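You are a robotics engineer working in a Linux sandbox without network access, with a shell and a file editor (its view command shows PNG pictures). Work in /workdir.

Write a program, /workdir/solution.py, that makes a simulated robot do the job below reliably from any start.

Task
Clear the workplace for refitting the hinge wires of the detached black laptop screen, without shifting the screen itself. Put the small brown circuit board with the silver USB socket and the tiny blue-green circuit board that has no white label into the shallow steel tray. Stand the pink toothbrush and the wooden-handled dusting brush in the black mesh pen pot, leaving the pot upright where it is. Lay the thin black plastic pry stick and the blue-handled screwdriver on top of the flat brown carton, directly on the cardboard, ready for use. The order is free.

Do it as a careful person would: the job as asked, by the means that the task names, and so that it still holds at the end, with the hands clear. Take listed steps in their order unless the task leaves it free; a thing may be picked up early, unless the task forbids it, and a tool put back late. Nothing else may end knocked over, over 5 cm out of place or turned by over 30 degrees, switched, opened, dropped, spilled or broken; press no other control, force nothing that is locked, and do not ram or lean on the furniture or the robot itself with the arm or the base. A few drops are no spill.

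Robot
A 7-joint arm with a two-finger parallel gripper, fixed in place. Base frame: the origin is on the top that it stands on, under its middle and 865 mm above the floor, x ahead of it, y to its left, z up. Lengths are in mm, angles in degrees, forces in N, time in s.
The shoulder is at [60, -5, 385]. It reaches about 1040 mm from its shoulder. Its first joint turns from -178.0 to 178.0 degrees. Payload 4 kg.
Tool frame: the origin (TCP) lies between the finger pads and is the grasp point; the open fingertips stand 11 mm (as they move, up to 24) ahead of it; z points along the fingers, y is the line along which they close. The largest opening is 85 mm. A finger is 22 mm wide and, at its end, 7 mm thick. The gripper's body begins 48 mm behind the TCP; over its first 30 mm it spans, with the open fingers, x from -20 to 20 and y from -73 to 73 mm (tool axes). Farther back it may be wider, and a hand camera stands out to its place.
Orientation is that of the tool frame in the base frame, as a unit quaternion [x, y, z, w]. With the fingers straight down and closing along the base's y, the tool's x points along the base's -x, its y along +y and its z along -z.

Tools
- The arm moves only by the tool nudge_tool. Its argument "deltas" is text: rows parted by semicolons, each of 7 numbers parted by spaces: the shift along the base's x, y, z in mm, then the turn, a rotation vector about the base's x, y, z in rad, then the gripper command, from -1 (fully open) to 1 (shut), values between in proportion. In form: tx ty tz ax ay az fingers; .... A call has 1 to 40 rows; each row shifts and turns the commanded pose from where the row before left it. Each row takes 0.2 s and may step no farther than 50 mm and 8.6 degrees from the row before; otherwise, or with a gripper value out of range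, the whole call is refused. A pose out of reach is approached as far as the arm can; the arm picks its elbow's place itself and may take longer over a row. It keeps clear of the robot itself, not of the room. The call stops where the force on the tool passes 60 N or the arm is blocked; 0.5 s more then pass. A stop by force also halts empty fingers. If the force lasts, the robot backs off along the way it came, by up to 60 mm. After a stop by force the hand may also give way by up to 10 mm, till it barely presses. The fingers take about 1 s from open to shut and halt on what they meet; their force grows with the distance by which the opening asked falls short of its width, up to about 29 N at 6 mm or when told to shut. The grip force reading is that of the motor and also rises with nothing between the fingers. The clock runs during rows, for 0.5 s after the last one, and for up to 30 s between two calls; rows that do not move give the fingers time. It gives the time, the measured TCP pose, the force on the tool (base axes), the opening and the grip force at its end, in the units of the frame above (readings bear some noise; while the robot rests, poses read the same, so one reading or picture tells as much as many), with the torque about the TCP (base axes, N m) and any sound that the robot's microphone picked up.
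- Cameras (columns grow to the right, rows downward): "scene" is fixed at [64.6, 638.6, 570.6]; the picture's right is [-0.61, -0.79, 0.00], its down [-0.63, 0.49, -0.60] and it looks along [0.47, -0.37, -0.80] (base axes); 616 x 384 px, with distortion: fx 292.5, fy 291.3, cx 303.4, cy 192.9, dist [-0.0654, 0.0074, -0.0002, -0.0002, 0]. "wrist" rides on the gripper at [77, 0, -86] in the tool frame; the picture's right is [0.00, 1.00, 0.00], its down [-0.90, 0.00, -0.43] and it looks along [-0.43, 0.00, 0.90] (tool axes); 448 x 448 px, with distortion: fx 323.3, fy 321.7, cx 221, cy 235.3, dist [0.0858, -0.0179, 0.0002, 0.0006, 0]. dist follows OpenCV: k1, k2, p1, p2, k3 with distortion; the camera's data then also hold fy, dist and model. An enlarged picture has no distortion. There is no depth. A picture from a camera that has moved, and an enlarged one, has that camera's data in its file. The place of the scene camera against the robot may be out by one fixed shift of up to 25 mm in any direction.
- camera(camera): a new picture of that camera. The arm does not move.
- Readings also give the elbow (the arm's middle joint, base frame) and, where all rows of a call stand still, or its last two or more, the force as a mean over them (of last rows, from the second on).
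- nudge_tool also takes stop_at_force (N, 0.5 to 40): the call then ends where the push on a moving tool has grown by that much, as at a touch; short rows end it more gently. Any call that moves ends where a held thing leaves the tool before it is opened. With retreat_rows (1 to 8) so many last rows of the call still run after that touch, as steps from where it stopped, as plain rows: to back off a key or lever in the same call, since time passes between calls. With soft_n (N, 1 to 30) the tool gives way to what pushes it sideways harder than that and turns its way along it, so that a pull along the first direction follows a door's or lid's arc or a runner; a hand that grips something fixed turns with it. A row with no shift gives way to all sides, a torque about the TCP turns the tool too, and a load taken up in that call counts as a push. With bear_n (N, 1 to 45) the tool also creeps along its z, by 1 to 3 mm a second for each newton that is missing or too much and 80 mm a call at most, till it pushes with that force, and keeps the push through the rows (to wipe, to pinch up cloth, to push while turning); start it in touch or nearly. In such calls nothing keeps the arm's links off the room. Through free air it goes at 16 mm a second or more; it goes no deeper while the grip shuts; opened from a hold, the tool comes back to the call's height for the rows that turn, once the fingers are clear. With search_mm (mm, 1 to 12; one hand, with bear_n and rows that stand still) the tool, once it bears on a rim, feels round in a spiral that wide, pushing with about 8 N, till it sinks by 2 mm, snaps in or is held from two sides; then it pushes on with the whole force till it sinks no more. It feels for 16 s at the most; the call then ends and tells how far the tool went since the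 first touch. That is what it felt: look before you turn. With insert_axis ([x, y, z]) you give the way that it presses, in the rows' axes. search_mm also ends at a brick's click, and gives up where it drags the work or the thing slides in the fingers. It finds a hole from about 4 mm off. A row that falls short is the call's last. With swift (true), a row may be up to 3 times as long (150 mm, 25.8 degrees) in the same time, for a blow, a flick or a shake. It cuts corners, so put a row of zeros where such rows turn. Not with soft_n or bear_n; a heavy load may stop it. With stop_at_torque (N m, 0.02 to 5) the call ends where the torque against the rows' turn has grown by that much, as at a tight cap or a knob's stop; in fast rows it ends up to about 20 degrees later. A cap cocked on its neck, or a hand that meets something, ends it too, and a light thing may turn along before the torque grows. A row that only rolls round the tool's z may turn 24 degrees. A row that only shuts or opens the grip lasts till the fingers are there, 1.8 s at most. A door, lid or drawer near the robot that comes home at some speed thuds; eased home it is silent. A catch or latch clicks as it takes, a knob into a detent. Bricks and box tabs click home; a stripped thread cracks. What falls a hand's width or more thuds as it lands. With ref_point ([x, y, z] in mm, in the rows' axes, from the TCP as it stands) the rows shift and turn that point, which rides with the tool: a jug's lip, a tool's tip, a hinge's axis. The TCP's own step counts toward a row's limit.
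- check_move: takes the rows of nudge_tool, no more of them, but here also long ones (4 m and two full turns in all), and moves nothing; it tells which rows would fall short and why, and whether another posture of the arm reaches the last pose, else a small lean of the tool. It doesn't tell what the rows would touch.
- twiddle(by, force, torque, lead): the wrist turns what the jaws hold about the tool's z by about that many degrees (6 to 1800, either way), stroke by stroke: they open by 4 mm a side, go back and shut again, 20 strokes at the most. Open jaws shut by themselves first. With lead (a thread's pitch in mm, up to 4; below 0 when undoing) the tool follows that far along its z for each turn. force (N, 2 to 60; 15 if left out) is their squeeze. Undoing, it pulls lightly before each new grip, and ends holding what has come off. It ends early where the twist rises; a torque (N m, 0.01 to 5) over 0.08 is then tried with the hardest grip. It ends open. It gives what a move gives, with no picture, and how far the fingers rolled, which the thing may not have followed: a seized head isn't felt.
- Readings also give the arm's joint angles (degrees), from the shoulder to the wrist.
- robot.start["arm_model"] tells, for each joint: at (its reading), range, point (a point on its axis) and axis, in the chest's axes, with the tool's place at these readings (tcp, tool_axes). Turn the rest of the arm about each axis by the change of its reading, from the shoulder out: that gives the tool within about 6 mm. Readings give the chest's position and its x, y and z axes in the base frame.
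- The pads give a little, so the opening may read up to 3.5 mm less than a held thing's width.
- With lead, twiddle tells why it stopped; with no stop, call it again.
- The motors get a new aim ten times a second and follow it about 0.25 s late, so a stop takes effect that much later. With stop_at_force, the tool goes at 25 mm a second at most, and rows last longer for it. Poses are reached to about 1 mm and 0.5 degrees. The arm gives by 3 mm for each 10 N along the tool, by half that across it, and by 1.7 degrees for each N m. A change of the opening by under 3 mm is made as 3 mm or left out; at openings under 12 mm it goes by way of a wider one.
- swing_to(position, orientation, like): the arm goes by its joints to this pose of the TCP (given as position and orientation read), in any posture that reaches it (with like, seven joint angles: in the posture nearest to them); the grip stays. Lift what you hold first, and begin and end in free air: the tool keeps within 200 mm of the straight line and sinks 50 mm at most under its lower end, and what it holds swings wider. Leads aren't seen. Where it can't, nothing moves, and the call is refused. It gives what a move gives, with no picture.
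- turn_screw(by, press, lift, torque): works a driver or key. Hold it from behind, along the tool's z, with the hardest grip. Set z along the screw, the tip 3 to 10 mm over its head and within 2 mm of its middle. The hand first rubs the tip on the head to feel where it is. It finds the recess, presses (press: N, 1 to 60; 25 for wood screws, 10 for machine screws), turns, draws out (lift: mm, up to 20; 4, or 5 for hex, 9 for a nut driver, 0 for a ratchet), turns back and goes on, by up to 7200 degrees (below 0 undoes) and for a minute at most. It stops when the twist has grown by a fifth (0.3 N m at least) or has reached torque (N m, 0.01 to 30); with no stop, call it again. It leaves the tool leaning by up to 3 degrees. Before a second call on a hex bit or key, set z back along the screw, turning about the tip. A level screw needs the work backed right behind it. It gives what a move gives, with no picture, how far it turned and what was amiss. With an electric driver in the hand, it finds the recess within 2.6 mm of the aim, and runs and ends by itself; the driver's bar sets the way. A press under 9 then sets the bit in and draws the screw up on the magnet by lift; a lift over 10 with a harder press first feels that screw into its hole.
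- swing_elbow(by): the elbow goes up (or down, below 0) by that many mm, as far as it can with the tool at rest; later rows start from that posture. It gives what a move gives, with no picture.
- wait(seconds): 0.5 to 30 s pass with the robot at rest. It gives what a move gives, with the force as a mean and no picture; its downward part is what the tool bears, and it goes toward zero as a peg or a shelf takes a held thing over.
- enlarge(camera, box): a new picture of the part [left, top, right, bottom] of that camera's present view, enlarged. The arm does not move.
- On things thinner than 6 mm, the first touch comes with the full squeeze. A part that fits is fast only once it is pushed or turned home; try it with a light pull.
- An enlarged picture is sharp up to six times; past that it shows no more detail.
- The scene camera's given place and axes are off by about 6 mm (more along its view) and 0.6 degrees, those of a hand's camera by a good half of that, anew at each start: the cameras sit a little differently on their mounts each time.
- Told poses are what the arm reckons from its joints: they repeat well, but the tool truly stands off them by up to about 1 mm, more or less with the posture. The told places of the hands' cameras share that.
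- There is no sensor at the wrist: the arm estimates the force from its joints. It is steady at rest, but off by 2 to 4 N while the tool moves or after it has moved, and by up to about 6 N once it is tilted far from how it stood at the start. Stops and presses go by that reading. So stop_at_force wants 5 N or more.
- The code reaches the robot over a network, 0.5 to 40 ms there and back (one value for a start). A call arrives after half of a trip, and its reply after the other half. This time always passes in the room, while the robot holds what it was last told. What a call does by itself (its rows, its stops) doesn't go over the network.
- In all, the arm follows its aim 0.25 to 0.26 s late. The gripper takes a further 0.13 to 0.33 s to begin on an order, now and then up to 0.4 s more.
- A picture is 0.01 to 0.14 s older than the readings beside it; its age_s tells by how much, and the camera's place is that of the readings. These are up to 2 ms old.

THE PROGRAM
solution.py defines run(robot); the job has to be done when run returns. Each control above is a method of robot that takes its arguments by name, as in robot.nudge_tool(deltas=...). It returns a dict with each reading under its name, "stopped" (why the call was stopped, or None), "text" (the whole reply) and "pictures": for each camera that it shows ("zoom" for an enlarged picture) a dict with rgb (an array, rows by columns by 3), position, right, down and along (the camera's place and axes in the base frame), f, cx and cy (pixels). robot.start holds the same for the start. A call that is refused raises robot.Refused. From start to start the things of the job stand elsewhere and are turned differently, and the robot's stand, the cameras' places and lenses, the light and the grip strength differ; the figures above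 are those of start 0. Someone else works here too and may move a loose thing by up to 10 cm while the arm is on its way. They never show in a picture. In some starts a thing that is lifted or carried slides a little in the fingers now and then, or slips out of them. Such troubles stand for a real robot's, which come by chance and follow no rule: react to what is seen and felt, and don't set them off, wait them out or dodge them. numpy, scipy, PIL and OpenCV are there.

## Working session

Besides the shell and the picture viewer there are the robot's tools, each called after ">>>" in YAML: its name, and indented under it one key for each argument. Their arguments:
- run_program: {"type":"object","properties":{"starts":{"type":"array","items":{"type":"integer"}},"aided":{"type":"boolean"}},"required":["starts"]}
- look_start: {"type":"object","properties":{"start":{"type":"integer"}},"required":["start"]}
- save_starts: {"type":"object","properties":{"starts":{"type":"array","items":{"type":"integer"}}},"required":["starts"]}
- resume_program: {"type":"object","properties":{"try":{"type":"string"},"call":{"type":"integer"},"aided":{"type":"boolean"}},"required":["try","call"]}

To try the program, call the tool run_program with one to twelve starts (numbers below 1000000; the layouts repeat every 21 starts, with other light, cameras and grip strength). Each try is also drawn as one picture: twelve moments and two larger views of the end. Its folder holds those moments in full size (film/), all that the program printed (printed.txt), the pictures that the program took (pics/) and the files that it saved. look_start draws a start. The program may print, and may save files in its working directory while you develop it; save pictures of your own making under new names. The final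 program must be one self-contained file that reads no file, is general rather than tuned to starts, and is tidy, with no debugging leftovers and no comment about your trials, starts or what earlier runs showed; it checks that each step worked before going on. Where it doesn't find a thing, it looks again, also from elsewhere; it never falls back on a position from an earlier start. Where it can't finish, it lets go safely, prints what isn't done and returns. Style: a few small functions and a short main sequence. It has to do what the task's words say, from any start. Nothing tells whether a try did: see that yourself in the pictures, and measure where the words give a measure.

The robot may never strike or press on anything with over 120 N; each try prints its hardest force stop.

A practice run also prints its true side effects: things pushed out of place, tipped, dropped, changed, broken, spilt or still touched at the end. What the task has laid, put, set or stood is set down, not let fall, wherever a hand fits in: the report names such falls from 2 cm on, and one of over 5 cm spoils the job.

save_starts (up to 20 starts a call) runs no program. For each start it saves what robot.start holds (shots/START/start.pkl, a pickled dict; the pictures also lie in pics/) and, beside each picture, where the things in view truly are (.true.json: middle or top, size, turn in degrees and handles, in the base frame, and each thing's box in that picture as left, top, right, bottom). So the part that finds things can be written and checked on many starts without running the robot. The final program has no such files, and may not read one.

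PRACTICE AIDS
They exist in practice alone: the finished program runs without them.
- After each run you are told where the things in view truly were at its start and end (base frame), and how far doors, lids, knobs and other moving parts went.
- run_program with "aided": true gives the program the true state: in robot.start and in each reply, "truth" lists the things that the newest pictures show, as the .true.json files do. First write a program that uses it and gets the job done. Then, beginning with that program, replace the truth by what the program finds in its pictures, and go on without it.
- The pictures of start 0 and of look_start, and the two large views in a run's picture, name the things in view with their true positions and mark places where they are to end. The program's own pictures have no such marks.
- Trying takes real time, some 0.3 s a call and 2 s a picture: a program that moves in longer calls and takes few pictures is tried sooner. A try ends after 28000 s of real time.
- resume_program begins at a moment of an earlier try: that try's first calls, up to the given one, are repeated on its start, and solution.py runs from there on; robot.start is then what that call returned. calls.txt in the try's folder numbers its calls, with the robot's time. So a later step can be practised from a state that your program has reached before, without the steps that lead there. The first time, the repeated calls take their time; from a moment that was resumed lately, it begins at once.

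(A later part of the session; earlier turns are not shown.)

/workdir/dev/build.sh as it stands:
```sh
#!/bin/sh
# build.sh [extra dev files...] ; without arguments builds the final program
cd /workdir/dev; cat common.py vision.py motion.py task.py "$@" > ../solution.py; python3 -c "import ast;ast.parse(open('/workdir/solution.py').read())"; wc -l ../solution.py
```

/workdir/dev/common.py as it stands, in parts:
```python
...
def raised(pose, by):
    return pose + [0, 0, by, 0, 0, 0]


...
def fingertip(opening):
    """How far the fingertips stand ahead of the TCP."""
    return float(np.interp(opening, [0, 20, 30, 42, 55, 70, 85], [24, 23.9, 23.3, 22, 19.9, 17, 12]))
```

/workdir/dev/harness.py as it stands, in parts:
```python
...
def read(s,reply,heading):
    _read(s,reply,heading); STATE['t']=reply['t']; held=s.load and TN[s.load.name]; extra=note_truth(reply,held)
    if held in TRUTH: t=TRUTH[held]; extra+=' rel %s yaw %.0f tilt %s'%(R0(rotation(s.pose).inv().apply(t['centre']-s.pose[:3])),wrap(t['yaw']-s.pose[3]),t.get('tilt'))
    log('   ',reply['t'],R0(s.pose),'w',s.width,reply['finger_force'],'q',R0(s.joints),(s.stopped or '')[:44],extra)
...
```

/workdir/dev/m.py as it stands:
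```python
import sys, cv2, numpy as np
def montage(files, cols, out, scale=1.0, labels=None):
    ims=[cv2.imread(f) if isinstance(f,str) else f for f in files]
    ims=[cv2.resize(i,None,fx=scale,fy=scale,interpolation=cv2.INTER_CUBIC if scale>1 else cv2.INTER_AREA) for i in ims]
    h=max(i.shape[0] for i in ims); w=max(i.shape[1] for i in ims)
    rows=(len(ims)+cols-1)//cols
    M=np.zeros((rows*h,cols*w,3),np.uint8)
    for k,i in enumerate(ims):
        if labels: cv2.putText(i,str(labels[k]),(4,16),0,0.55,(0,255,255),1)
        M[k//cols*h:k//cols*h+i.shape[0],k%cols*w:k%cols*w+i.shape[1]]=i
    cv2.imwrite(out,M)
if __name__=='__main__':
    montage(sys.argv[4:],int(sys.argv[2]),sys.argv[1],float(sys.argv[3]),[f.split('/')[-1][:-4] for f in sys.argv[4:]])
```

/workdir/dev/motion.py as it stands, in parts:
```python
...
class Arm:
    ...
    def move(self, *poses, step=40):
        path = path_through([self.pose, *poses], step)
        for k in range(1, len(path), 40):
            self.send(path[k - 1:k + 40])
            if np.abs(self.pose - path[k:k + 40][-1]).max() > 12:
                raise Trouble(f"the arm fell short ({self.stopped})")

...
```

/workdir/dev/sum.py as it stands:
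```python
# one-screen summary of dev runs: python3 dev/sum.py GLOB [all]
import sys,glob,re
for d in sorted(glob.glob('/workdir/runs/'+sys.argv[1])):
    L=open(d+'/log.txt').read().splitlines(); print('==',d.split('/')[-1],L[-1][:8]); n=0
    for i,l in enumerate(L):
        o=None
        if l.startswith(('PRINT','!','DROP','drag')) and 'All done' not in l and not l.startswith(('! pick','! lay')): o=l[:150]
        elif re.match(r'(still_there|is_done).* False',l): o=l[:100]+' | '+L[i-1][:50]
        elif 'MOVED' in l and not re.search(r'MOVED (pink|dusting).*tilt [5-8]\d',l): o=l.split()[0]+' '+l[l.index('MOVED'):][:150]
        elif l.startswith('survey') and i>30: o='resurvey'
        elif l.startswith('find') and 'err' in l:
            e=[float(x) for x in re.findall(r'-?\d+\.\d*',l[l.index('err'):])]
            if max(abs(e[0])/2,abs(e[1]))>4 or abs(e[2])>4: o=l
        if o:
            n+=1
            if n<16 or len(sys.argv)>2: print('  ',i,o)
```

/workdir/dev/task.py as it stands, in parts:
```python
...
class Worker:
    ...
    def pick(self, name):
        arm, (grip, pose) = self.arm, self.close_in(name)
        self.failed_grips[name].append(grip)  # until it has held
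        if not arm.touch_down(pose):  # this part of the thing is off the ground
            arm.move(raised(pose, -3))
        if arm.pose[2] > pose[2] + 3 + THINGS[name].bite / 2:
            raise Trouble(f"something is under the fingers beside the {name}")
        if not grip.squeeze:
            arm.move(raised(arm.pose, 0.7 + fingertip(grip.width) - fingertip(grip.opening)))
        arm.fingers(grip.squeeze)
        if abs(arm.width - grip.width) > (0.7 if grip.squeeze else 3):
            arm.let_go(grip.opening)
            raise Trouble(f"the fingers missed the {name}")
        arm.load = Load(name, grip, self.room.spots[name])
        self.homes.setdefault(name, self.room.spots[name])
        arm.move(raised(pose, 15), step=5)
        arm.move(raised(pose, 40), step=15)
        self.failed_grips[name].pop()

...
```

```bash
cd /workdir; python3 dev/sum.py '036_start10'; python3 dev/sum.py '036_start17'; cat dev/harness.py; cat dev/pics.py
```

```text
== 036_start10 cpu 257.
   69 DROP USB board [334, 541, -9, 104, 12, 0]
   72 PRINT USB board: the USB board slipped out
   159 DROP blue-green board [198, 573, -14, 111, 12, 0]
   162 PRINT blue-green board: the blue-green board slipped out
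   192 resurvey
   345 DROP pry stick [391, 563, -15, 30, 12, 0]
   348 PRINT pry stick: the pry stick slipped out
   380 resurvey
   396 483.8 MOVED plastic pry stick [356.0, 596.0, -122.0]->[329.0, 584.0, -122.0] yaw 13.0->14.0 tilt 176
   398 still_there pry stick False err [-2.2 -0.1] -0.0 | track 0.71 moved [-30.4  -5.9] 0.4 pic96
   426 PRINT pry stick: the fingers missed the pry stick
   445 547.9 MOVED plastic pry stick [329.0, 582.0, -123.0]->[343.0, 583.0, -122.0] yaw 13.0->13.0 tilt 87
   447 drag pry stick gap 25 shift [39, 22] moved [15, 0]
   456 find pry stick 0.80 err [1.1 0.1] 179.7
   470 576.3 MOVED plastic pry stick [343.0, 581.0, -122.0]->[344.0, 577.0, -122.0] yaw 12.0->12.0 tilt 176
== 036_start17 cpu 445.
   67 DROP USB board [631, 275, -45, 27, 12, 0]
   70 PRINT USB board: the USB board slipped out
   140 157.5 MOVED small green circuit board [518.0, 146.0, -69.0]->[527.0, 71.0, -69.0] yaw -58.0->-47.0 tilt 0
   142 still_there blue-green board False err [-61.1  45. ] -10.9 | track 0.19 moved [21.7 11.8] -50.6 pic31
   168 DROP blue-green board [608, 302, -78, -64, 12, 0]
   171 PRINT blue-green board: the blue-green board slipped out
   206 PRINT blue-green board: the fingers missed the blue-green board
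   242 PRINT blue-green board: the blue-green board slipped out
   263 is_done blue-green board False | find blue-green board 0.94 err [-0.9  1. ] 0.9
   417 PRINT pry stick: the pry stick slipped out
   451 DROP pry stick [593, 72, -15, -37, 6, 0]
   454 PRINT pry stick: the pry stick slipped out
   485 PRINT pry stick: the fingers missed the pry stick
   499 is_done pry stick False | find pry stick 0.86 err [-1.4  1.3] -0.1
   526 PRINT pry stick: the fingers missed the pry stick


# ================= development harness (not part of the final program)
import pickle, time, traceback
TN={'carton':'flat carton','can':'foam cleaner can','pot':'pen pot','tray':'steel screw tray','USB board':'brown USB socket board','blue-green board':'small green circuit board','dusting brush':'dusting brush','toothbrush':'pink toothbrush','pry stick':'plastic pry stick','screwdriver':'small cross screwdriver'}
LOG=open('log.txt','w'); PICS=[]; TRUTH={}; STATE={'tag':'','t':0}
def log(*a): LOG.write(' '.join(map(str,a))+'\n'); LOG.flush()
_print=print
def print(*a): log('PRINT',*a); _print('[%.0f]'%STATE['t'],*a)
def R0(x): return np.round(np.asarray(x,float)).astype(int).tolist()
def note_truth(reply,held=None):
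    out=''
    for t in reply.get('truth') or []:
        o=TRUTH.get(t['name']); TRUTH[t['name']]=t
        if o and 'yaw' in t and 'centre' in t and t['name']!=held and length(np.subtract(t['centre'],o['centre']))>3.5: out+=' MOVED %s %s->%s yaw %s->%s tilt %s'%(t['name'],o['centre'],t['centre'],o['yaw'],t['yaw'],t.get('tilt'))
    return out
_read=Arm.read
def read(s,reply,heading):
    _read(s,reply,heading); STATE['t']=reply['t']; held=s.load and TN[s.load.name]; extra=note_truth(reply,held)
    if held in TRUTH: t=TRUTH[held]; extra+=' rel %s yaw %.0f tilt %s'%(R0(rotation(s.pose).inv().apply(t['centre']-s.pose[:3])),wrap(t['yaw']-s.pose[3]),t.get('tilt'))
    log('   ',reply['t'],R0(s.pose),'w',s.width,reply['finger_force'],'q',R0(s.joints),(s.stopped or '')[:44],extra)
Arm.read=read
def snap(s):
    reply=s.arm.robot.enlarge(camera='wrist',box=[0,0,448,448]); e=note_truth(reply); e and log('    pic',e)
    p=dict(reply['pictures']['zoom']); p.update(pose=s.arm.pose.copy(),width=s.arm.width,tag=STATE['tag'],truth=reply.get('truth'),error=s.error,grey=s.grey,spots={k:tuple(v[:4]) for k,v in s.room.spots.items()})
    p['rgb']=cv2.imencode('.png',p['rgb'])[1]; PICS.append(p)
    return View(reply['pictures']['zoom'],s.arm.pose,s.arm.width)
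Eye.snap=snap
def err(name,sp):
    t=TRUTH.get(TN.get(name))
    if not t: return ''
    sym=SHAPES[name].symmetry; return 'err %s %.1f'%(turned(sp.xy-t['centre'][:2],-t.get('yaw',0)).round(1),(sp.yaw-t['yaw']+sym/2)%sym-sym/2 if sym else 0)
def traced(cls,fn,tag=None,after=None):
    f=getattr(cls,fn)
    def g(s,*a,**k):
        old=STATE['tag']; name=a[0] if a and isinstance(a[0],str) else ''
        if tag: STATE['tag']=tag+(':'+TN.get(name,name) if name else '')
        try: r=f(s,*a,**k)
        except Exception as e: log('!',fn,name,repr(e)); raise
        finally: STATE['tag']=old
        log(fn,name,after(s,a,r) if after else ''); return r
    setattr(cls,fn,g)
traced(Eye,'survey','survey'); traced(Eye,'calibrate','calib',lambda s,a,r:s.error.round(2)); traced(Eye,'find','look',lambda s,a,r:'%.2f %s'%(r.score,err(a[0],r)))
traced(Eye,'search',None,lambda s,a,r:'%s n%d pic%d %s'%(a[1],len(a[0]),len(PICS)-1,' '.join('%.2f@%s'%(p.score,R0(p.xy)) for p in r[:2])))
_track=track
def track(view,spot): r=_track(view,spot); log('track %.2f moved %s %.1f pic%d'%(r.score,turned(r.xy-spot.xy,-spot.yaw).round(1),r.yaw-spot.yaw,len(PICS)-1)); return r
def tr(name):
    t=TRUTH.get(TN.get(name)); return ' true z %s tilt %s'%(t['centre'][2],t.get('tilt')) if t else ''
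def nm(sp): return next((k for k,v in SHAPES.items() if v is sp.shape),'USB board')
traced(Eye,'gauge','gauge',lambda s,a,r:'%s flat %.2f -> %.2f%s z %.0f slope %.0f %s%s'%(nm(r),a[0][0].score,r.score,'U'*(r.shape is UPTURNED_USB_BOARD),r.z,r.slope,err(nm(r),r),tr(nm(r))))
_tri=triangulate
def triangulate(views,spots): r=_tri(views,spots); shape=r.shape; log('tri %.2f vs %.2f z %.0f slope %.0f pic%d'%(r.score,refine(views,shape,place(spots[0]))[0].score,r.z,r.slope,len(PICS)-1)); return r
traced(Eye,'still_there','hover',lambda s,a,r:'%s %s'%(r,err(a[0],s.room.spots[a[0]])))
traced(Worker,'plan_grip',None,lambda s,a,r:tuple(map(float,r))); traced(Worker,'is_done','check',lambda s,a,r:r); traced(Worker,'pick'); traced(Worker,'drag',None,lambda s,a,r:'gap %.0f shift %s moved %s'%(s.room.outside('carton',CARTON_HALF,a[1].xy),R0(a[2][:2]),R0(TRUTH[TN[a[0]]]['centre'][:2]-a[1].xy) if TRUTH else '')); traced(Worker,'lay'); traced(Worker,'see_to','job'); traced(Worker,'free_hand')
_feel=Arm.feel
def feel(s,*p,**k): r=_feel(s,*p,**k); log('feel',r,'%.1f above end'%(s.pose[2]-p[-1][2])); return r
Arm.feel=feel
_run=run
def run(robot):
    t0=time.process_time()
    try: _run(robot)
    finally: pickle.dump(PICS,open('pics.pkl','wb')); log('cpu',time.process_time()-t0)
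# pics.py RUN:i,j RUN:k ... : raw pictures
import sys,pickle,cv2; sys.path.insert(0,'/workdir/dev')
from m import montage
ims=[];lab=[]
for a in sys.argv[1:]:
    run,I=a.split(':'); P=pickle.load(open('/workdir/runs/%s/pics.pkl'%run,'rb'))
    for i in map(int,I.split(',')): ims.append(cv2.imdecode(P[i]['rgb'],1)[...,::-1].copy()); lab.append('%s %d'%(run[9:],i))
montage(ims,4,'/workdir/dev/o1.png',.88,lab)
```

```bash
cd /workdir; sed -n '396,520p' runs/036_start10/log.txt | cut -c1-220
```

```text
still_there pry stick True err [-0.9  0.4] 0.6
    483.8 [331, 597, -81, 14, 12, -16] w 20.0 0.3 q [81, 93, 31, 30, -15, 68, -58]   MOVED plastic pry stick [356.0, 596.0, -122.0]->[329.0, 584.0, -122.0] yaw 13.0->14.0 tilt 176
track 0.71 moved [-30.4  -5.9] 0.4 pic96
still_there pry stick False err [-2.2 -0.1] -0.0
    485.4 [312, 611, 0, 14, 12, -16] w 20.0 0.0 q [84, 85, 33, 34, -16, 72, -56]  
    487.2 [313, 612, 0, 14, 12, -16] w 85.1 0.1 q [84, 85, 33, 34, -16, 73, -56]  
    488.3 [313, 612, 0, 14, 12, -16] w 85.1 0.1 q [82, 84, 26, 34, -9, 72, -58]  
    491.5 [313, 553, 43, 66, 25, 0] w 85.1 0.1 q [66, 57, 1, 100, 13, -2, -13]  
search  pry stick n1 pic97 0.80@[327, 584] 0.70@[323, 583]
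track 0.81 moved [ 0.1 -0.2] -0.7 pic97
    494.8 [352, 595, 44, 26, 6, 0] w 85.1 0.0 q [69, 68, 8, 60, -5, 48, -37]  
    498.0 [320, 609, 44, 106, 6, 0] w 85.1 0.1 q [59, 69, -15, 60, 14, 48, 33]  
tri 0.88 vs 0.86 z -126 slope -2 pic99
gauge  pry stick flat 0.81 -> 0.81 z -125 slope 0 err [-2.1 -0.4] -0.7 true z -122.0 tilt 176
find pry stick 0.81 err [-2.1 -0.4] -0.7
plan_grip pry stick (36.0, 0.0, 0.0, 20.0, 0.0, 6.0, 9.0, 18.0, -16.0)
    501.6 [320, 609, 44, 106, 6, 0] w 20.0 0.0 q [59, 69, -15, 60, 14, 48, 33]  
    505.9 [357, 599, -60, 13, 18, -16] w 20.0 0.0 q [81, 89, 26, 37, -4, 62, -61]  
track 0.68 moved [9.5 0.2] 0.4 pic100
still_there pry stick True err [ 7.4 -0.2] -0.3
    506.8 [365, 601, -79, 14, 18, -16] w 20.0 0.0 q [80, 92, 26, 33, -3, 62, -61]  
track 0.63 moved [0.2 0.9] -0.4 pic101
still_there pry stick True err [7.6 0.6] -0.7
    507.8 [365, 600, -83, 13, 18, -16] w 20.0 0.0 q [80, 93, 26, 30, -3, 64, -62]  
    509.8 [365, 601, -96, 13, 18, -16] w 20.0 0.1 q [79, 95, 26, 28, -4, 64, -62] stopped in row 7: the force on the tool chan 
feel True 8.2 above end
    510.5 [364, 600, -96, 13, 18, -16] w 20.0 0.2 q [79, 94, 26, 29, -4, 63, -62]  
    511.6 [365, 600, -95, 13, 18, -16] w 0.0 21.6 q [79, 94, 26, 29, -4, 63, -62]  
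    512.7 [365, 600, -95, 13, 18, -16] w 20.0 0.1 q [79, 95, 26, 29, -4, 63, -62]  
    514.4 [341, 612, -16, 13, 18, -16] w 20.0 0.1 q [82, 85, 26, 37, -3, 66, -62]  
! pick pry stick Trouble('the fingers missed the pry stick')
PRINT pry stick: the fingers missed the pry stick
    515.5 [342, 612, -16, 13, 18, -16] w 31.9 0.1 q [82, 85, 26, 37, -3, 66, -62]  
    517.2 [318, 624, 64, 13, 18, -16] w 31.9 0.0 q [85, 78, 26, 38, -2, 72, -61]  
free_hand  
    518.7 [318, 624, 64, 13, 18, -16] w 84.7 0.0 q [85, 78, 25, 38, -2, 72, -61]  
    519.9 [318, 624, 64, 13, 18, -16] w 84.7 0.1 q [82, 78, 17, 37, 6, 72, -64]  
    522.8 [437, 378, 298, 46, 26, 0] w 84.7 0.0 q [37, 22, -10, 107, 9, 25, -7]  
    526.5 [323, 557, 45, 65, 25, 0] w 84.7 0.0 q [65, 58, 0, 98, 15, -1, -15]  
search  pry stick n1 pic103 0.88@[328, 582] 0.77@[328, 582]
track 0.87 moved [-9.3 -1.9] -0.4 pic103
    529.8 [351, 594, 44, 26, 6, 0] w 84.7 0.1 q [68, 67, 7, 61, -3, 47, -38]  
    533.1 [321, 610, 44, 106, 5, 0] w 84.7 0.1 q [58, 69, -16, 59, 16, 50, 32]  
tri 0.89 vs 0.88 z -126 slope -1 pic105
gauge  pry stick flat 0.88 -> 0.88 z -125 slope 0 err [-1.4 -0.3] -0.3 true z -122.0 tilt 176
find pry stick 0.88 err [-1.4 -0.3] -0.3
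    536.5 [321, 610, 45, 106, 5, 0] w 0.0 20.5 q [58, 69, -16, 59, 16, 50, 32]  
    538.4 [327, 586, -26, 90, -7, 0] w 0.0 20.2 q [64, 81, -9, 42, 13, 65, 17]  
    544.3 [327, 586, -97, 90, -8, 0] w 0.0 20.2 q [64, 90, -9, 34, 13, 64, 18] stopped in row 27: the force on the tool cha 
feel True 8.5 above end
    547.9 [364, 606, -99, 90, -7, 0] w 0.0 21.1 q [64, 103, -9, 3, 12, 81, 24]   MOVED plastic pry stick [329.0, 582.0, -123.0]->[343.0, 583.0, -122.0] yaw 13.0->13.0 tilt 87
    549.4 [364, 605, -32, 90, -8, 0] w 0.0 19.9 q [63, 90, -8, 21, 12, 76, 22]  
drag pry stick gap 25 shift [39, 22] moved [15, 0]
    551.5 [363, 606, -32, 90, -8, 0] w 84.5 0.0 q [63, 90, -8, 21, 12, 76, 22]  
    554.3 [314, 553, 44, 66, 25, 0] w 84.5 0.0 q [64, 57, -1, 100, 5, -2, -4]  
search  pry stick n1 pic106 0.80@[344, 582] 0.79@[343, 582]
track 0.79 moved [14.4 -3.5] -0.7 pic106
    557.6 [368, 594, 44, 24, 6, 0] w 84.5 0.0 q [70, 69, 14, 58, -13, 50, -33]  
    560.8 [338, 608, 44, 104, 5, 0] w 84.5 0.2 q [60, 69, -9, 57, 6, 50, 37]  
tri 0.85 vs 0.83 z -127 slope 0 pic108
gauge  pry stick flat 0.80 -> 0.80 z -125 slope 0 err [1.1 0.1] 179.7 true z -122.0 tilt 97
find pry stick 0.80 err [1.1 0.1] 179.7
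plan_grip pry stick (-36.0, 0.0, 180.0, 20.0, 0.0, 6.0, 9.0, 18.0, -16.0)
    564.3 [338, 608, 44, 104, 5, 0] w 20.5 0.1 q [60, 69, -9, 57, 6, 50, 37]  
    568.8 [373, 595, -61, 12, 18, -16] w 20.5 0.0 q [81, 90, 32, 35, -10, 63, -60]  
track 0.67 moved [-0.6  0. ] 0.3 pic109
still_there pry stick True err [1.7 0.1] 179.9
    569.6 [374, 598, -78, 12, 18, -16] w 20.5 0.0 q [80, 93, 32, 31, -10, 64, -60]  
track 0.67 moved [-0.5 -0.1] 1.4 pic110
still_there pry stick True err [2.2 0.3] -178.6
    570.6 [373, 595, -84, 14, 18, -16] w 20.5 0.0 q [80, 93, 31, 32, -10, 63, -59]  
    572.4 [374, 597, -96, 13, 18, -16] w 20.0 0.0 q [79, 95, 31, 29, -9, 64, -59] stopped in row 6: the force on the tool chan 
feel True 8.6 above end
    573.1 [373, 597, -95, 14, 18, -16] w 20.5 0.1 q [80, 95, 31, 29, -9, 64, -59]  
    575.2 [374, 597, -95, 13, 18, -16] w 0.0 17.7 q [80, 95, 31, 30, -9, 63, -60]  
    576.3 [373, 597, -96, 14, 18, -16] w 20.0 0.1 q [80, 95, 31, 29, -9, 63, -59]   MOVED plastic pry stick [343.0, 581.0, -122.0]->[344.0, 577.0, -122.0] yaw 12.0->12.0 tilt 176
    577.9 [350, 608, -16, 14, 18, -16] w 20.0 0.2 q [83, 86, 31, 37, -8, 65, -58]  
! pick pry stick Trouble('the fingers missed the pry stick')
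PRINT pry stick: the fingers missed the pry stick
    579.0 [350, 608, -16, 14, 18, -16] w 31.9 0.0 q [83, 86, 31, 37, -8, 65, -58]  
    580.5 [327, 620, 63, 14, 18, -16] w 31.9 0.0 q [85, 78, 31, 39, -7, 71, -58]  
free_hand  
    582.2 [327, 620, 63, 14, 18, -16] w 85.1 0.0 q [85, 78, 31, 39, -7, 71, -58]  
    583.3 [327, 621, 63, 14, 18, -16] w 85.1 0.1 q [84, 78, 26, 39, -2, 71, -60]  
    586.3 [330, 554, 43, 64, 26, 0] w 85.1 0.0 q [64, 58, 1, 99, 18, -2, -18]  
search  pry stick n1 pic111 0.62@[341, 575] 0.58@[320, 570]
track 0.61 moved [3.5 4.7] -2.9 pic111
    589.6 [367, 586, 45, 24, 5, 0] w 85.1 0.1 q [65, 68, 3, 59, 1, 49, -40]  
    593.0 [334, 601, 43, 104, 6, 0] w 85.1 0.0 q [56, 70, -20, 60, 20, 49, 30]  
tri 0.63 vs 0.60 z -128 slope -3 pic113
gauge  pry stick flat 0.62 -> 0.62 z -125 slope 0 err [-2.9 -1.3] 2.4 true z -122.0 tilt 176
    597.6 [162, 645, 420, 81, 25, 0] w 85.1 0.0 q [71, 31, -18, 68, 12, 57, -7]  
    599.9 [220, 423, 419, 69, 26, 0] w 85.1 0.0 q [54, 4, -17, 106, 2, 44, -2]  
    602.1 [406, 554, 419, 58, 25, 0] w 85.1 0.0 q [52, 31, -10, 69, 7, 56, -4]  
    604.4 [373, 328, 419, 47, 26, 0] w 85.1 0.1 q [38, 4, -8, 106, 0, 45, 0]  
    606.7 [596, 376, 419, 35, 25, 0] w 85.1 0.1 q [35, 30, 0, 69, 0, 56, 0]  
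    609.0 [477, 181, 419, 24, 26, 0] w 85.1 0.0 q [26, 3, 3, 106, -1, 45, 2]  
    611.3 [702, 139, 420, 13, 25, 0] w 85.1 0.1 q [16, 31, 8, 68, -6, 56, 4]  
    613.6 [518, 4, 419, 1, 26, 0] w 85.1 0.0 q [11, 4, 12, 106, -2, 45, 3]  
    615.8 [707, -121, 419, -10, 26, 0] w 85.1 0.0 q [-1, 31, 18, 69, -14, 56, 10]  
    618.1 [486, -173, 420, -22, 25, 0] w 85.1 0.1 q [0, 4, 24, 106, -3, 45, 4]  
    619.0 [486, -173, 420, -22, 25, 0] w 85.1 0.0 q [0, 4, 24, 106, -3, 45, 4]  
    621.2 [611, -364, 419, -33, 26, 0] w 85.1 0.0 q [-19, 32, 26, 69, -19, 57, 13]  
survey  
search  pry stick n11 pic124 0.54@[584, 591] 0.53@[547, 590]
    627.0 [611, -363, 419, -33, 26, 0] w 85.1 0.1 q [-28, 31, 10, 68, -7, 56, 6]  
    633.3 [561, 568, 42, 49, 25, 0] w 85.1 0.1 q [47, 69, -3, 63, 7, 22, -5]  
search  pry stick n1 pic125 0.64@[637, 662] 0.63@[471, 658]
track 0.62 moved [-0.4  0.9] -2.9 pic125
    635.3 [606, 626, 39, 49, 30, 0] w 85.1 0.0 q [47, 78, -4, 45, 6, 27, -3]  
    636.5 [606, 627, 40, 49, 31, 0] w 85.1 0.2 q [48, 77, -4, 46, 7, 26, -4]  
tri 0.62 vs 0.58 z -125 slope 3 pic127
gauge  pry stick flat 0.64 -> 0.64 z -125 slope 0 err [304.1  22.7] 81.8 true z -122.0 tilt 176
    641.0 [241, 769, 43, 77, 25, 0] w 85.1 0.0 q [74, 73, -6, 53, 10, 29, -5]  
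search  pry stick n1 pic128 0.50@[267, 813] 0.49@[281, 820]
track 0.41 moved [-2.1  6.6] 0.9 pic128
    643.7 [230, 786, 40, 36, 31, 0] w 85.1 0.0 q [93, 82, 24, 37, 2, 44, -59]  
    645.2 [230, 786, 40, 36, 31, 0] w 85.1 0.1 q [90, 81, 12, 37, 18, 45, -65]  
    648.5 [288, 771, 40, 116, 30, 0] w 85.1 0.1 q [53, 90, -58, 34, 42, 49, 44]  
tri 0.52 vs 0.44 z -131 slope -3 pic130
gauge  pry stick flat 0.50 -> 0.50 z -125 slope 0 err [-26. 247.] -167.7 true z -122.0 tilt 176
    653.1 [288, 771, 40, 116, 30, 0] w 85.1 0.0 q [62, 82, -9, 35, -21, 46, 66]  
    655.9 [612, 629, 41, 49, 31, 0] w 85.1 0.1 q [55, 79, 21, 44, -34, 30, 18]  
search  pry stick n1 pic131 0.64@[583, 591] 0.63@[594, 558]
track 0.50 moved [-2.8 -0.4] 0.3 pic131
```

```bash
cd /workdir; sed -n '451,620p' runs/036_start17/log.txt | grep -v '^track\|^search' | cut -c1-200
```

```text
    461.4 [593, 72, -15, -37, 6, 0] w 11.9 0.1 q [20, 64, 16, 91, -23, 24, -29]   rel [16, -60, 109] yaw -11 tilt 170
DROP pry stick [593, 72, -15, -37, 6, 0]
    463.5 [593, 72, -16, -37, 6, 0] w 0.0 16.4 q [20, 64, 16, 91, -23, 24, -29]   rel [17, -60, 109] yaw -11 tilt 176
! lay  Slipped('the pry stick slipped out')
PRINT pry stick: the pry stick slipped out
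    464.6 [593, 72, -16, -37, 6, 0] w 11.9 0.0 q [20, 64, 16, 91, -23, 24, -29]  
    466.1 [587, 76, 69, -37, 6, 0] w 11.9 0.1 q [22, 54, 19, 94, -21, 31, -31]  
free_hand  
    467.9 [587, 76, 69, -37, 6, 0] w 84.3 0.0 q [22, 54, 19, 94, -21, 31, -31]  
    470.2 [540, -72, 299, -8, 26, 0] w 84.3 0.1 q [-1, 16, 10, 116, -9, 22, 9]  
    473.4 [561, 68, 99, 8, 26, 0] w 84.3 0.2 q [4, 45, -4, 121, -11, -12, 12]  
    477.3 [675, 92, 44, -29, 6, 0] w 84.3 0.0 q [23, 65, 27, 72, -30, 45, -20]  
    479.0 [675, 92, 43, -29, 6, 0] w 84.3 0.1 q [15, 64, 9, 72, -6, 41, -36]  
    482.1 [668, 126, 44, 50, 5, 0] w 84.3 0.1 q [2, 65, -16, 71, 16, 42, 30]  
tri 0.88 vs 0.88 z -124 slope -1 pic90
gauge  pry stick flat 0.85 -> 0.85 z -125 slope 0 err [-1.6  1.5] 0.4 true z -122.0 tilt 176
find pry stick 0.85 err [-1.6  1.5] 0.4
plan_grip pry stick (-36.0, 0.0, 0.0, 20.0, 0.0, 6.0, 9.0, 6.0, -16.0)
    485.6 [668, 126, 45, 50, 5, 0] w 19.7 0.1 q [2, 65, -16, 71, 16, 42, 30]  
    489.7 [631, 138, -62, -48, 6, -16] w 19.7 0.1 q [27, 83, 20, 50, -10, 61, -63]  
still_there pry stick True err [-1.6  1.5] 0.4
    490.7 [630, 139, -81, -48, 6, -16] w 19.7 0.1 q [27, 85, 20, 50, -10, 60, -63]  
still_there pry stick True err [-2.2  0.1] 0.8
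    491.6 [628, 138, -83, -47, 6, -16] w 19.7 0.0 q [27, 85, 20, 50, -10, 59, -62]  
    493.6 [628, 138, -96, -47, 6, -16] w 19.0 0.0 q [27, 87, 20, 48, -10, 60, -64] stopped in row 8: the force on the tool chan 
feel True 9.1 above end
    494.3 [628, 138, -96, -47, 6, -16] w 19.7 0.1 q [27, 86, 20, 48, -10, 60, -64]  
    495.6 [628, 138, -96, -47, 6, -16] w 0.0 16.7 q [27, 86, 20, 48, -10, 60, -63]  
    496.7 [628, 138, -96, -47, 6, -16] w 20.1 0.1 q [27, 86, 20, 48, -10, 60, -63]  
    498.2 [637, 155, -14, -47, 6, -16] w 20.1 0.1 q [28, 79, 21, 50, -10, 66, -63]  
! pick pry stick Trouble('the fingers missed the pry stick')
PRINT pry stick: the fingers missed the pry stick
    499.3 [637, 155, -14, -47, 6, -16] w 32.0 0.0 q [28, 79, 21, 50, -10, 66, -63]  
    500.9 [646, 173, 68, -47, 6, -16] w 32.0 0.1 q [29, 73, 21, 47, -8, 74, -64]  
free_hand  
    502.6 [646, 173, 68, -47, 6, -16] w 85.3 0.0 q [29, 73, 21, 47, -8, 74, -64]  
    503.8 [646, 173, 68, -47, 6, -16] w 85.3 0.0 q [26, 72, 11, 47, 1, 74, -68]  
    507.1 [618, 99, 43, 10, 25, 0] w 85.3 0.1 q [15, 55, 8, 109, 31, -11, -34]  
    510.5 [674, 91, 45, -30, 5, 0] w 85.3 0.2 q [8, 63, -4, 72, 11, 41, -47]  
    513.6 [668, 125, 44, 51, 6, 0] w 85.3 0.0 q [-4, 67, -28, 71, 32, 45, 20]  
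tri 0.87 vs 0.88 z -123 slope -0 pic95
gauge  pry stick flat 0.86 -> 0.86 z -125 slope 0 err [-1.4  1.3] -0.1 true z -122.0 tilt 176
find pry stick 0.86 err [-1.4  1.3] -0.1
is_done pry stick False
    516.6 [668, 125, 44, 51, 6, 0] w 85.3 0.2 q [2, 64, -16, 72, 17, 42, 30]  
    519.5 [540, -72, 299, -8, 25, 0] w 85.3 0.0 q [-12, 16, -4, 116, 2, 22, -1]  
    522.2 [618, 98, 44, 11, 26, 0] w 85.3 0.0 q [10, 55, 0, 109, 5, -10, -4]  
    525.7 [673, 90, 44, -30, 6, 0] w 85.3 0.0 q [17, 64, 14, 72, -14, 42, -31]  
    528.8 [668, 124, 44, 51, 5, 0] w 85.3 0.1 q [5, 64, -10, 71, 9, 41, 35]  
tri 0.89 vs 0.88 z -123 slope -1 pic99
gauge  pry stick flat 0.87 -> 0.87 z -125 slope 0 err [-1.5  1.3] -0.1 true z -122.0 tilt 176
find pry stick 0.87 err [-1.5  1.3] -0.1
plan_grip pry stick (-36.0, 0.0, 180.0, 14.0, 0.0, 6.0, 9.0, 12.0, 16.0)
    532.4 [668, 125, 44, 50, 5, 0] w 13.6 0.0 q [5, 64, -10, 71, 9, 41, 35]  
    536.3 [635, 131, -60, 134, 12, 16] w 13.6 0.1 q [6, 92, -27, 28, 25, 82, 114]  
still_there pry stick True err [1.  0.3] -0.3
    537.2 [634, 128, -83, 134, 12, 16] w 13.6 0.0 q [6, 95, -26, 26, 25, 82, 114]  
still_there pry stick True err [ 0.1 -0.1] 0.4
    538.1 [634, 129, -83, 134, 11, 16] w 13.6 0.1 q [7, 94, -26, 27, 26, 81, 114]  
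    540.0 [634, 130, -96, 134, 12, 16] w 13.6 0.0 q [7, 96, -26, 24, 26, 81, 115] stopped in row 7: the force on the tool chan 
feel True 9.2 above end
    540.7 [634, 130, -96, 134, 12, 16] w 13.6 0.0 q [7, 96, -26, 24, 26, 81, 115]  
    542.2 [633, 129, -95, 134, 12, 16] w 0.0 16.2 q [7, 96, -26, 25, 26, 81, 115]  
    543.5 [633, 129, -96, 134, 12, 16] w 13.9 0.0 q [7, 96, -26, 24, 26, 81, 115]  
    545.0 [655, 132, -15, 134, 12, 16] w 13.9 0.1 q [8, 91, -26, 21, 24, 90, 116]  
! pick pry stick Trouble('the fingers missed the pry stick')
PRINT pry stick: the fingers missed the pry stick
    546.3 [656, 132, -15, 134, 12, 16] w 25.8 0.1 q [8, 91, -26, 21, 24, 90, 116]  
    547.8 [677, 134, 67, 134, 12, 16] w 25.8 0.0 q [11, 92, -26, 2, 24, 106, 120]  
free_hand  
    549.9 [677, 134, 66, 134, 12, 16] w 84.3 0.0 q [11, 92, -26, 2, 24, 106, 120]  
    550.7 [677, 134, 66, 134, 12, 16] w 84.3 0.2 q [11, 92, -26, 2, 24, 106, 120]  
    555.6 [619, 96, 44, 11, 26, 0] w 84.3 0.2 q [3, 56, -9, 108, -27, -11, 32]  
    559.0 [673, 88, 44, -30, 6, 0] w 84.3 0.1 q [27, 67, 36, 73, -41, 48, -14]  
    560.6 [674, 88, 44, -30, 6, 0] w 84.3 0.0 q [19, 64, 18, 73, -19, 42, -27]  
    563.8 [666, 123, 44, 50, 5, 0] w 84.3 0.2 q [6, 64, -6, 72, 3, 41, 39]  
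tri 0.93 vs 0.92 z -123 slope -0 pic104
gauge  pry stick flat 0.90 -> 0.90 z -125 slope 0 err [-0.8  0.6] -0.3 true z -122.0 tilt 176
find pry stick 0.90 err [-0.8  0.6] -0.3
is_done pry stick False
see_to pry stick 
    568.2 [540, -72, 299, -8, 26, 0] w 84.3 0.0 q [-2, 16, 8, 116, -8, 22, 8]  
    573.2 [656, 188, 43, 18, 25, 0] w 84.3 0.0 q [17, 58, 0, 96, -7, 0, 8]  
find screwdriver 0.93 err [ 0.7 -0.5] 0.2
plan_grip screwdriver (-32.0, 0.0, 0.0, 25.0, 0.0, 10.5, 3.5, 6.0, 0.0)
    575.3 [656, 188, 43, 18, 25, 0] w 24.8 0.1 q [17, 58, 0, 96, -7, 0, 8]  
    577.8 [663, 172, -66, 49, 6, 0] w 24.8 0.0 q [10, 76, -9, 66, 8, 33, 31]  
still_there screwdriver True err [ 0.6 -0.1] 0.6
    578.8 [663, 170, -85, 50, 6, 0] w 24.8 0.1 q [10, 78, -9, 65, 9, 32, 31]  
still_there screwdriver True err [-0.1 -0.3] -0.6
    579.6 [662, 171, -88, 48, 6, 0] w 24.8 0.0 q [10, 78, -8, 65, 8, 32, 30]  
    581.5 [662, 171, -100, 48, 6, 0] w 24.8 0.2 q [10, 80, -8, 64, 8, 31, 30] stopped in row 7: the force on the tool chan 
feel True 9.9 above end
    582.2 [662, 171, -99, 48, 6, 0] w 24.8 0.0 q [10, 80, -8, 64, 8, 31, 30]  
    583.5 [662, 171, -99, 48, 6, 0] w 10.5 19.5 q [10, 80, -8, 64, 8, 32, 30]  
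    584.6 [662, 171, -86, 48, 6, 0] w 10.5 20.0 q [10, 78, -8, 65, 8, 32, 30]   rel [32, 0, 24] yaw -0 tilt 1
    585.5 [663, 171, -61, 48, 6, 0] w 10.5 19.5 q [10, 76, -8, 66, 8, 34, 30]   rel [32, -1, 24] yaw -0 tilt 1
pick screwdriver 
    588.6 [599, 80, -15, -29, 6, 0] w 16.3 0.0 q [18, 64, 13, 90, -18, 24, -25]   MOVED plastic pry stick [649.0, 101.0, -122.0]->[646.0, 99.0, -123.0] yaw -45.0->-57.0 tilt 0 rel [63, -114, 110] yaw 
DROP screwdriver [599, 80, -15, -29, 6, 0]
    590.7 [600, 80, -15, -29, 6, 0] w 0.0 16.1 q [18, 64, 13, 90, -18, 24, -25]   rel [62, -115, 110] yaw -36 tilt 97
! lay  Slipped('the screwdriver slipped out')
PRINT screwdriver: the screwdriver slipped out
    591.8 [600, 80, -15, -29, 6, 0] w 11.9 0.0 q [18, 64, 13, 90, -18, 24, -25]  
    593.3 [593, 83, 70, -29, 6, 0] w 11.9 0.0 q [20, 54, 15, 93, -17, 31, -27]  
free_hand  
    595.0 [593, 84, 70, -29, 6, 0] w 85.3 0.1 q [20, 54, 15, 93, -17, 31, -27]  
    597.5 [541, -71, 298, -8, 26, 0] w 85.3 0.1 q [-3, 16, 8, 116, -7, 22, 8]  
    600.0 [568, 75, 98, 9, 25, 0] w 85.3 0.1 q [6, 45, -3, 120, -8, -10, 10]  
    602.0 [688, 140, 44, 13, 26, 0] w 85.3 0.1 q [13, 59, 0, 93, -9, 3, 9]  
    604.8 [744, 133, 44, -27, 6, 0] w 85.3 0.0 q [21, 74, 24, 49, -23, 57, -29]  
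    606.0 [744, 133, 45, -27, 6, 0] w 85.3 0.0 q [18, 73, 16, 48, -14, 56, -34]  
    609.1 [735, 168, 43, 53, 6, 0] w 85.3 0.2 q [10, 73, -6, 48, 2, 55, 40]  
tri 0.92 vs 0.92 z -123 slope 0 pic113
gauge  screwdriver flat 0.93 -> 0.93 z -125 slope 0 err [-1.8  1. ] -0.1 true z -117.0 tilt 98
find screwdriver 0.93 err [-1.8  1. ] -0.1
plan_grip screwdriver (-32.0, 0.0, 0.0, 25.0, 0.0, 10.5, 3.5, 6.0, 0.0)
    612.0 [735, 168, 44, 53, 6, 0] w 25.2 0.2 q [10, 73, -6, 48, 2, 55, 40]  
    616.1 [705, 177, -66, -66, 6, 0] w 25.2 0.1 q [26, 84, 24, 46, -23, 53, -75]  
still_there screwdriver True err [-0.3  1.1] -0.1
    617.1 [706, 177, -85, -66, 6, 0] w 25.2 0.0 q [26, 86, 24, 44, -23, 53, -76]  
still_there screwdriver True err [-0.5 -0.4] -0.1
    617.9 [704, 176, -88, -66, 6, 0] w 25.2 0.1 q [26, 87, 24, 44, -23, 52, -76]  
    619.8 [705, 176, -100, -66, 6, 0] w 25.2 0.0 q [26, 88, 24, 43, -23, 52, -76] stopped in row 7: the force on the tool chan 
feel True 9.6 above end
    620.5 [705, 176, -99, -66, 6, 0] w 25.2 0.1 q [26, 88, 24, 43, -23, 52, -76]  
    621.6 [705, 176, -99, -66, 6, 0] w 11.2 19.8 q [26, 88, 24, 43, -23, 52, -76]  
    622.7 [704, 176, -85, -66, 6, 0] w 11.2 20.0 q [26, 86, 24, 45, -23, 51, -75]   rel [33, 0, 22] yaw -0 tilt 88
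    623.6 [705, 176, -60, -66, 6, 0] w 11.2 19.4 q [26, 83, 24, 46, -23, 53, -75]   rel [32, 1, 22] yaw 0 tilt 89
pick screwdriver 
    624.9 [705, 176, -60, -66, 6, 0] w 11.2 20.6 q [24, 83, 17, 46, -14, 52, -79]   rel [32, 1, 22] yaw 0 tilt 89
    627.0 [587, 62, -25, -45, 6, 0] w 11.2 20.1 q [14, 64, 7, 91, -4, 22, -52]   rel [32, 1, 22] yaw 0 tilt 89
    629.2 [587, 62, -45, -45, 6, 0] w 11.2 19.6 q [14, 67, 7, 90, -4, 20, -52] stopped in row 8: the force on the tool chan  rel [33, 1, 22] yaw -0 tilt 89
feel True 9.2 above end
    629.9 [587, 62, -44, -45, 6, 0] w 11.2 19.5 q [14, 66, 7, 90, -4, 20, -52]   rel [33, 1, 22] yaw -0 tilt 89
    631.0 [587, 62, -44, -45, 6, 0] w 19.0 0.1 q [14, 66, 7, 90, -4, 20, -52]  
    632.5 [582, 66, 40, -45, 6, 0] w 19.0 0.0 q [15, 56, 8, 94, -4, 26, -52]  
lay  
    634.4 [582, 67, 40, -45, 6, 0] w 84.3 0.2 q [15, 56, 8, 94, -4, 26, -52]  
    637.1 [579, 35, 99, 5, 25, 0] w 84.3 0.0 q [7, 45, 5, 119, 23, -10, -23]  
    639.9 [634, 23, 99, -35, 5, 0] w 84.3 0.0 q [6, 53, 3, 83, 2, 40, -41]  
    643.0 [630, 59, 100, 44, 6, 0] w 84.3 0.0 q [-9, 56, -24, 83, 24, 41, 22]  
tri 0.91 vs 0.90 z -71 slope -2 pic118
gauge  screwdriver flat 0.93 -> 0.93 z -70 slope 0 err [-1.2  1.4] 0.3 true z -65.0 tilt 90
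find screwdriver 0.93 err [-1.2  1.4] 0.3
```

```bash
cd /workdir; cat dev/only.py; cat dev/cfg.py; grep -n "463\.\|464\.\|466\." runs/036_start17/calls.txt | cut -c1-120; sed -n '345,352p' runs/036_start10/log.txt | cut -c1-150; python3 dev/sum.py '036_start2' all | cut -c1-200; python3 dev/sum.py '036_start14' all | tail -8 | cut -c1-200
```

```text
# resumed right after a drop: see to that thing alone
def _run(robot):
    w=Worker(robot); name=ONLY; xy=w.arm.pose[:2].copy(); w.arm.fingers(85); w.room.pot_filled=name in('toothbrush','pry stick','screwdriver'); w.explore()
    w.room.last_held[name]=xy; w.room.spots[name]=Spot(xy,0,w.room.height(xy),0,SHAPES[name]); w.eye.disturbed.add(name); log('DROP',name,R0(xy))
    w.homes[name]=Spot(w.room.spots['carton'].xy+turned([-60,100],w.room.spots['carton'].yaw),45,CARTON_TOP,0,SHAPES[name])
    w.see_to(name); w.arm.withdraw()
ONLY='USB board'
317:317 463.5 s nudge_tool
318:318 464.6 s nudge_tool
319:319 466.1 s nudge_tool
961:961 1463.7 s nudge_tool
962:962 1463.7 s enlarge
963:963 1466.9 s nudge_tool
964:964 1466.9 s enlarge
1598:1598 2463.4 s nudge_tool
1599:1599 2463.4 s enlarge
1602:1602 2466.4 s swing_elbow
    404.3 [391, 563, -15, 30, 12, 0] w 12.1 0.0 q [66, 70, 7, 70, -1, 30, -33]   rel [-35, -46, 102] yaw -17 tilt 179
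DROP pry stick [391, 563, -15, 30, 12, 0]
    406.4 [391, 563, -15, 31, 12, 0] w 0.0 21.7 q [66, 70, 7, 70, 0, 30, -33]   rel [-35, -46, 102] yaw -18 tilt 179
! lay  Slipped('the pry stick slipped out')
PRINT pry stick: the pry stick slipped out
    407.7 [391, 563, -16, 31, 12, 0] w 12.1 0.1 q [66, 70, 7, 70, 0, 30, -33]  
    409.3 [379, 556, 68, 31, 12, 0] w 12.1 0.1 q [67, 60, 8, 75, 0, 35, -33]  
free_hand  
== 036_start2 cpu 181.
   67 DROP USB board [715, 301, -15, 2, 12, 0]
   70 PRINT USB board: the USB board slipped out
   111 144.7 MOVED brown USB socket board [688.0, 304.0, -104.0]->[700.0, 297.0, -118.0] yaw 153.0->152.0 tilt 163
   128 is_done USB board False | find USB board 0.97 err [0.4 0.5] -0.7
   154 186.3 MOVED brown USB socket board [701.0, 297.0, -118.0]->[698.0, 290.0, -114.0] yaw 152.0->148.0 tilt 154
   155 188.8 MOVED brown USB socket board [698.0, 290.0, -114.0]->[701.0, 296.0, -118.0] yaw 148.0->159.0 tilt 163 MOVED steel screw tray [709.0, 302.0, -118.0]->[
   158 PRINT USB board: the fingers missed the USB board
   175 find USB board 0.98 err [-0.4  0.2] -4.1
   176 is_done USB board False | find USB board 0.98 err [-0.4  0.2] -4.1
   201 229.8 MOVED brown USB socket board [700.0, 294.0, -118.0]->[701.0, 289.0, -112.0] yaw 158.0->158.0 tilt 144
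   202 232.1 MOVED brown USB socket board [701.0, 289.0, -112.0]->[708.0, 297.0, -109.0] yaw 158.0->158.0 tilt 112 MOVED steel screw tray [714.0, 303.0, -118.0]->[
   205 PRINT USB board: the arm fell short (None)
   235 resurvey
   281 resurvey
   324 find USB board 0.59 err [ 6.5 11.7] 164.0
   325 is_done USB board False | find USB board 0.59 err [ 6.5 11.7] 164.0
   353 DROP blue-green board [714, 192, -9, -53, 12, 0]
   356 PRINT blue-green board: the blue-green board slipped out
   389 PRINT blue-green board: the fingers missed the blue-green board
   411 500.1 MOVED small green circuit board [677.0, 224.0, -123.0]->[710.0, 242.0, -123.0] yaw -118.0->-117.0 tilt 180
   413 drag blue-green board gap 30 shift [39, 22] moved [34, 19]
   564 DROP pry stick [778, 165, -16, 46, 12, 0]
   567 PRINT pry stick: the pry stick slipped out
   640 DROP screwdriver [622, 70, -15, -67, 6, 0]
   643 PRINT screwdriver: the screwdriver slipped out
   752 find USB board 0.93 err [-1.5 -2.7] -10.3
   753 is_done USB board False | find USB board 0.93 err [-1.5 -2.7] -10.3
   783 resurvey
   812 resurvey
   831 find USB board 0.73 err [28.4 99.4] 148.7
   848 PRINT USB board: the fingers missed the USB board
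   881 resurvey
   913 resurvey
   939 find USB board 0.75 err [ 33.2 116.5] 157.4
   940 ! plan_grip USB board Trouble('no pose is within reach and clear')
   942 PRINT USB board: no pose is within reach and clear
   973 resurvey
   996 resurvey
   1024 find USB board 0.73 err [ 33.2 116.2] 156.8
   1025 ! plan_grip USB board Trouble('no pose is within reach and clear')
   1027 PRINT USB board: no pose is within reach and clear
   1062 resurvey
   1092 resurvey
   1101 ! find USB board Missing('the USB board was not found')
   1102 is_done USB board False | ! find USB board Missing('the USB board was not fo
   1132 resurvey
   1159 resurvey
   1177 ! find USB board Missing('the USB board was not found')
   1179 PRINT the USB board was not found
   1251 resurvey
   1275 resurvey
   1293 ! find USB board Missing('the USB board was not found')
   1294 is_done USB board False | ! find USB board Missing('the USB board was not fo
   1296 PRINT Not done: the USB board is not in its place
== 036_start14 cpu 58.6
   96 124.2 MOVED small green circuit board [688.0, -48.0, -69.0]->[629.0, 15.0, -69.0] yaw -130.0->-88.0 tilt 0
   98 still_there blue-green board False err [64.4 56.8] -41.4 | track 0.07 moved [-18.3  -4.8] -14.4 pic23
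   248 DROP pry stick [536, 25, -15, 7, 6, 0]
   251 PRINT pry stick: the pry stick slipped out
   283 DROP pry stick [574, 8, -11, -44, 6, 0]
   286 PRINT pry stick: the pry stick slipped out
```

```bash
cd /workdir; python3 - <<'E'
p='dev/task.py'; s=open(p).read()
old="""        if not grip.squeeze:
            arm.move(raised(arm.pose, 0.7 + fingertip(grip.width) - fingertip(grip.opening)))
"""
new="""        if not grip.squeeze:  # as they shut, the fingertips advance, and the lower one of a rolled hand rises
            rise = (grip.opening - grip.width) / 2 * abs(np.sin(np.radians(grip.roll)))
            arm.move(raised(arm.pose, (-rise if rise else 0.7) + fingertip(grip.width) - fingertip(grip.opening)))
"""
assert old in s; open(p,'w').write(s.replace(old,new))
E
echo "ONLY='pry stick'" > dev/cfg.py; dev/build.sh harness.py only.py cfg.py; grep -n " 409\.3 \| 407\.7 " runs/036_start10/calls.txt
```

```text
1153 ../solution.py
264:264 407.7 s nudge_tool
265:265 409.3 s nudge_tool
```

>>> resume_program:
  try: "036_start17"
  call: 319
  aided: true

```text
start 17: the program ran to its end; ended at 943 s after 299 calls; force stops 0; side effects: none; picture: runs/037_start17/film.png
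truly, at the start (base frame, mm): brown USB socket board middle [704.0, -188.0, -61.0], turned 92.0 degrees; screw tray top [616.0, 285.0, -121.0], turned -63.0 degrees; small green circuit board middle [518.0, 146.0, -69.0], turned -58.0 degrees; steel screw tray middle [616.0, 285.0, -118.0], turned -63.0 degrees; pink toothbrush middle [497.0, -40.0, -63.0], turned 44.0 degrees; pen pot middle [749.0, 378.0, -75.0], turned -45.0 degrees; dusting brush middle [487.0, -116.0, -64.0], turned 37.0 degrees; plastic pry stick middle [710.0, 174.0, -123.0], turned 46.0 degrees; flat carton middle [571.0, -78.0, -98.0], turned -45.0 degrees; small cross screwdriver middle [684.0, 196.0, -119.0], turned 49.0 degrees; foam cleaner can middle [377.0, 13.0, 40.0], turned 39.0 degrees; wireless card middle [622.0, 382.0, -124.0], turned -39.0 degrees
truly, at the end (base frame, mm): brown USB socket board middle [625.0, 262.0, -118.0], turned -155.0 degrees; screw tray top [618.0, 285.0, -121.0], turned -64.0 degrees; small green circuit board middle [608.0, 305.0, -119.0], turned -154.0 degrees; steel screw tray middle [618.0, 285.0, -118.0], turned -64.0 degrees; pink toothbrush middle [753.0, 406.0, -35.0], turned 31.0 degrees; pen pot middle [750.0, 378.0, -75.0], turned -45.0 degrees; dusting brush middle [769.0, 389.0, -36.0], turned 32.0 degrees; plastic pry stick middle [635.0, 101.0, -123.0], turned -49.0 degrees; flat carton middle [571.0, -78.0, -98.0], turned -45.0 degrees; small cross screwdriver middle [686.0, 197.0, -119.0], turned 49.0 degrees; foam can cap middle [377.0, 13.0, 157.0], turned 39.0 degrees; foam cleaner can middle [377.0, 13.0, 40.0], turned 39.0 degrees; curved tweezers middle [593.0, -31.0, -69.0], turned -75.0 degrees; curved tweezers leg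 middle [592.0, -31.0, -66.0], turned to -0.0 degrees (shut 0.0, open 3.0); straight tweezers leg middle [723.0, 123.0, -121.0], turned to -0.0 degrees (shut 0.0, open 3.0); small star screwdriver middle [668.0, 220.0, -119.0], turned 43.0 degrees
truly, parts that move: curved tweezers leg turns from 0 (shut) to 3 (open) degrees: -0 at the start, -0 to -0 on the way, -0 at the end; straight tweezers leg turns from 0 (shut) to 3 (open) degrees: -0 at the start, -0 to -0 on the way, -0 at the end; far hinge arm turns from 0 (shut) to 120 (open) degrees: 0 at the start, 0 to 0 on the way, 0 at the end; near hinge arm turns from 0 (shut) to 120 (open) degrees: 0 at the start, 0 to 0 on the way, 0 at the end; far hinge outer screw turns from 0 (shut) to 720 (open) degrees: 0 at the start, 0 to 0 on the way, 0 at the end; far hinge inner screw turns from 0 (shut) to 720 (open) degrees: 0 at the start, 0 to 0 on the way, 0 at the end
[614] pry stick: the pry stick slipped out
[633] pry stick: no pose is within reach and clear
[679] pry stick: no pose is within reach and clear
[736] pry stick: no pose is within reach and clear
```

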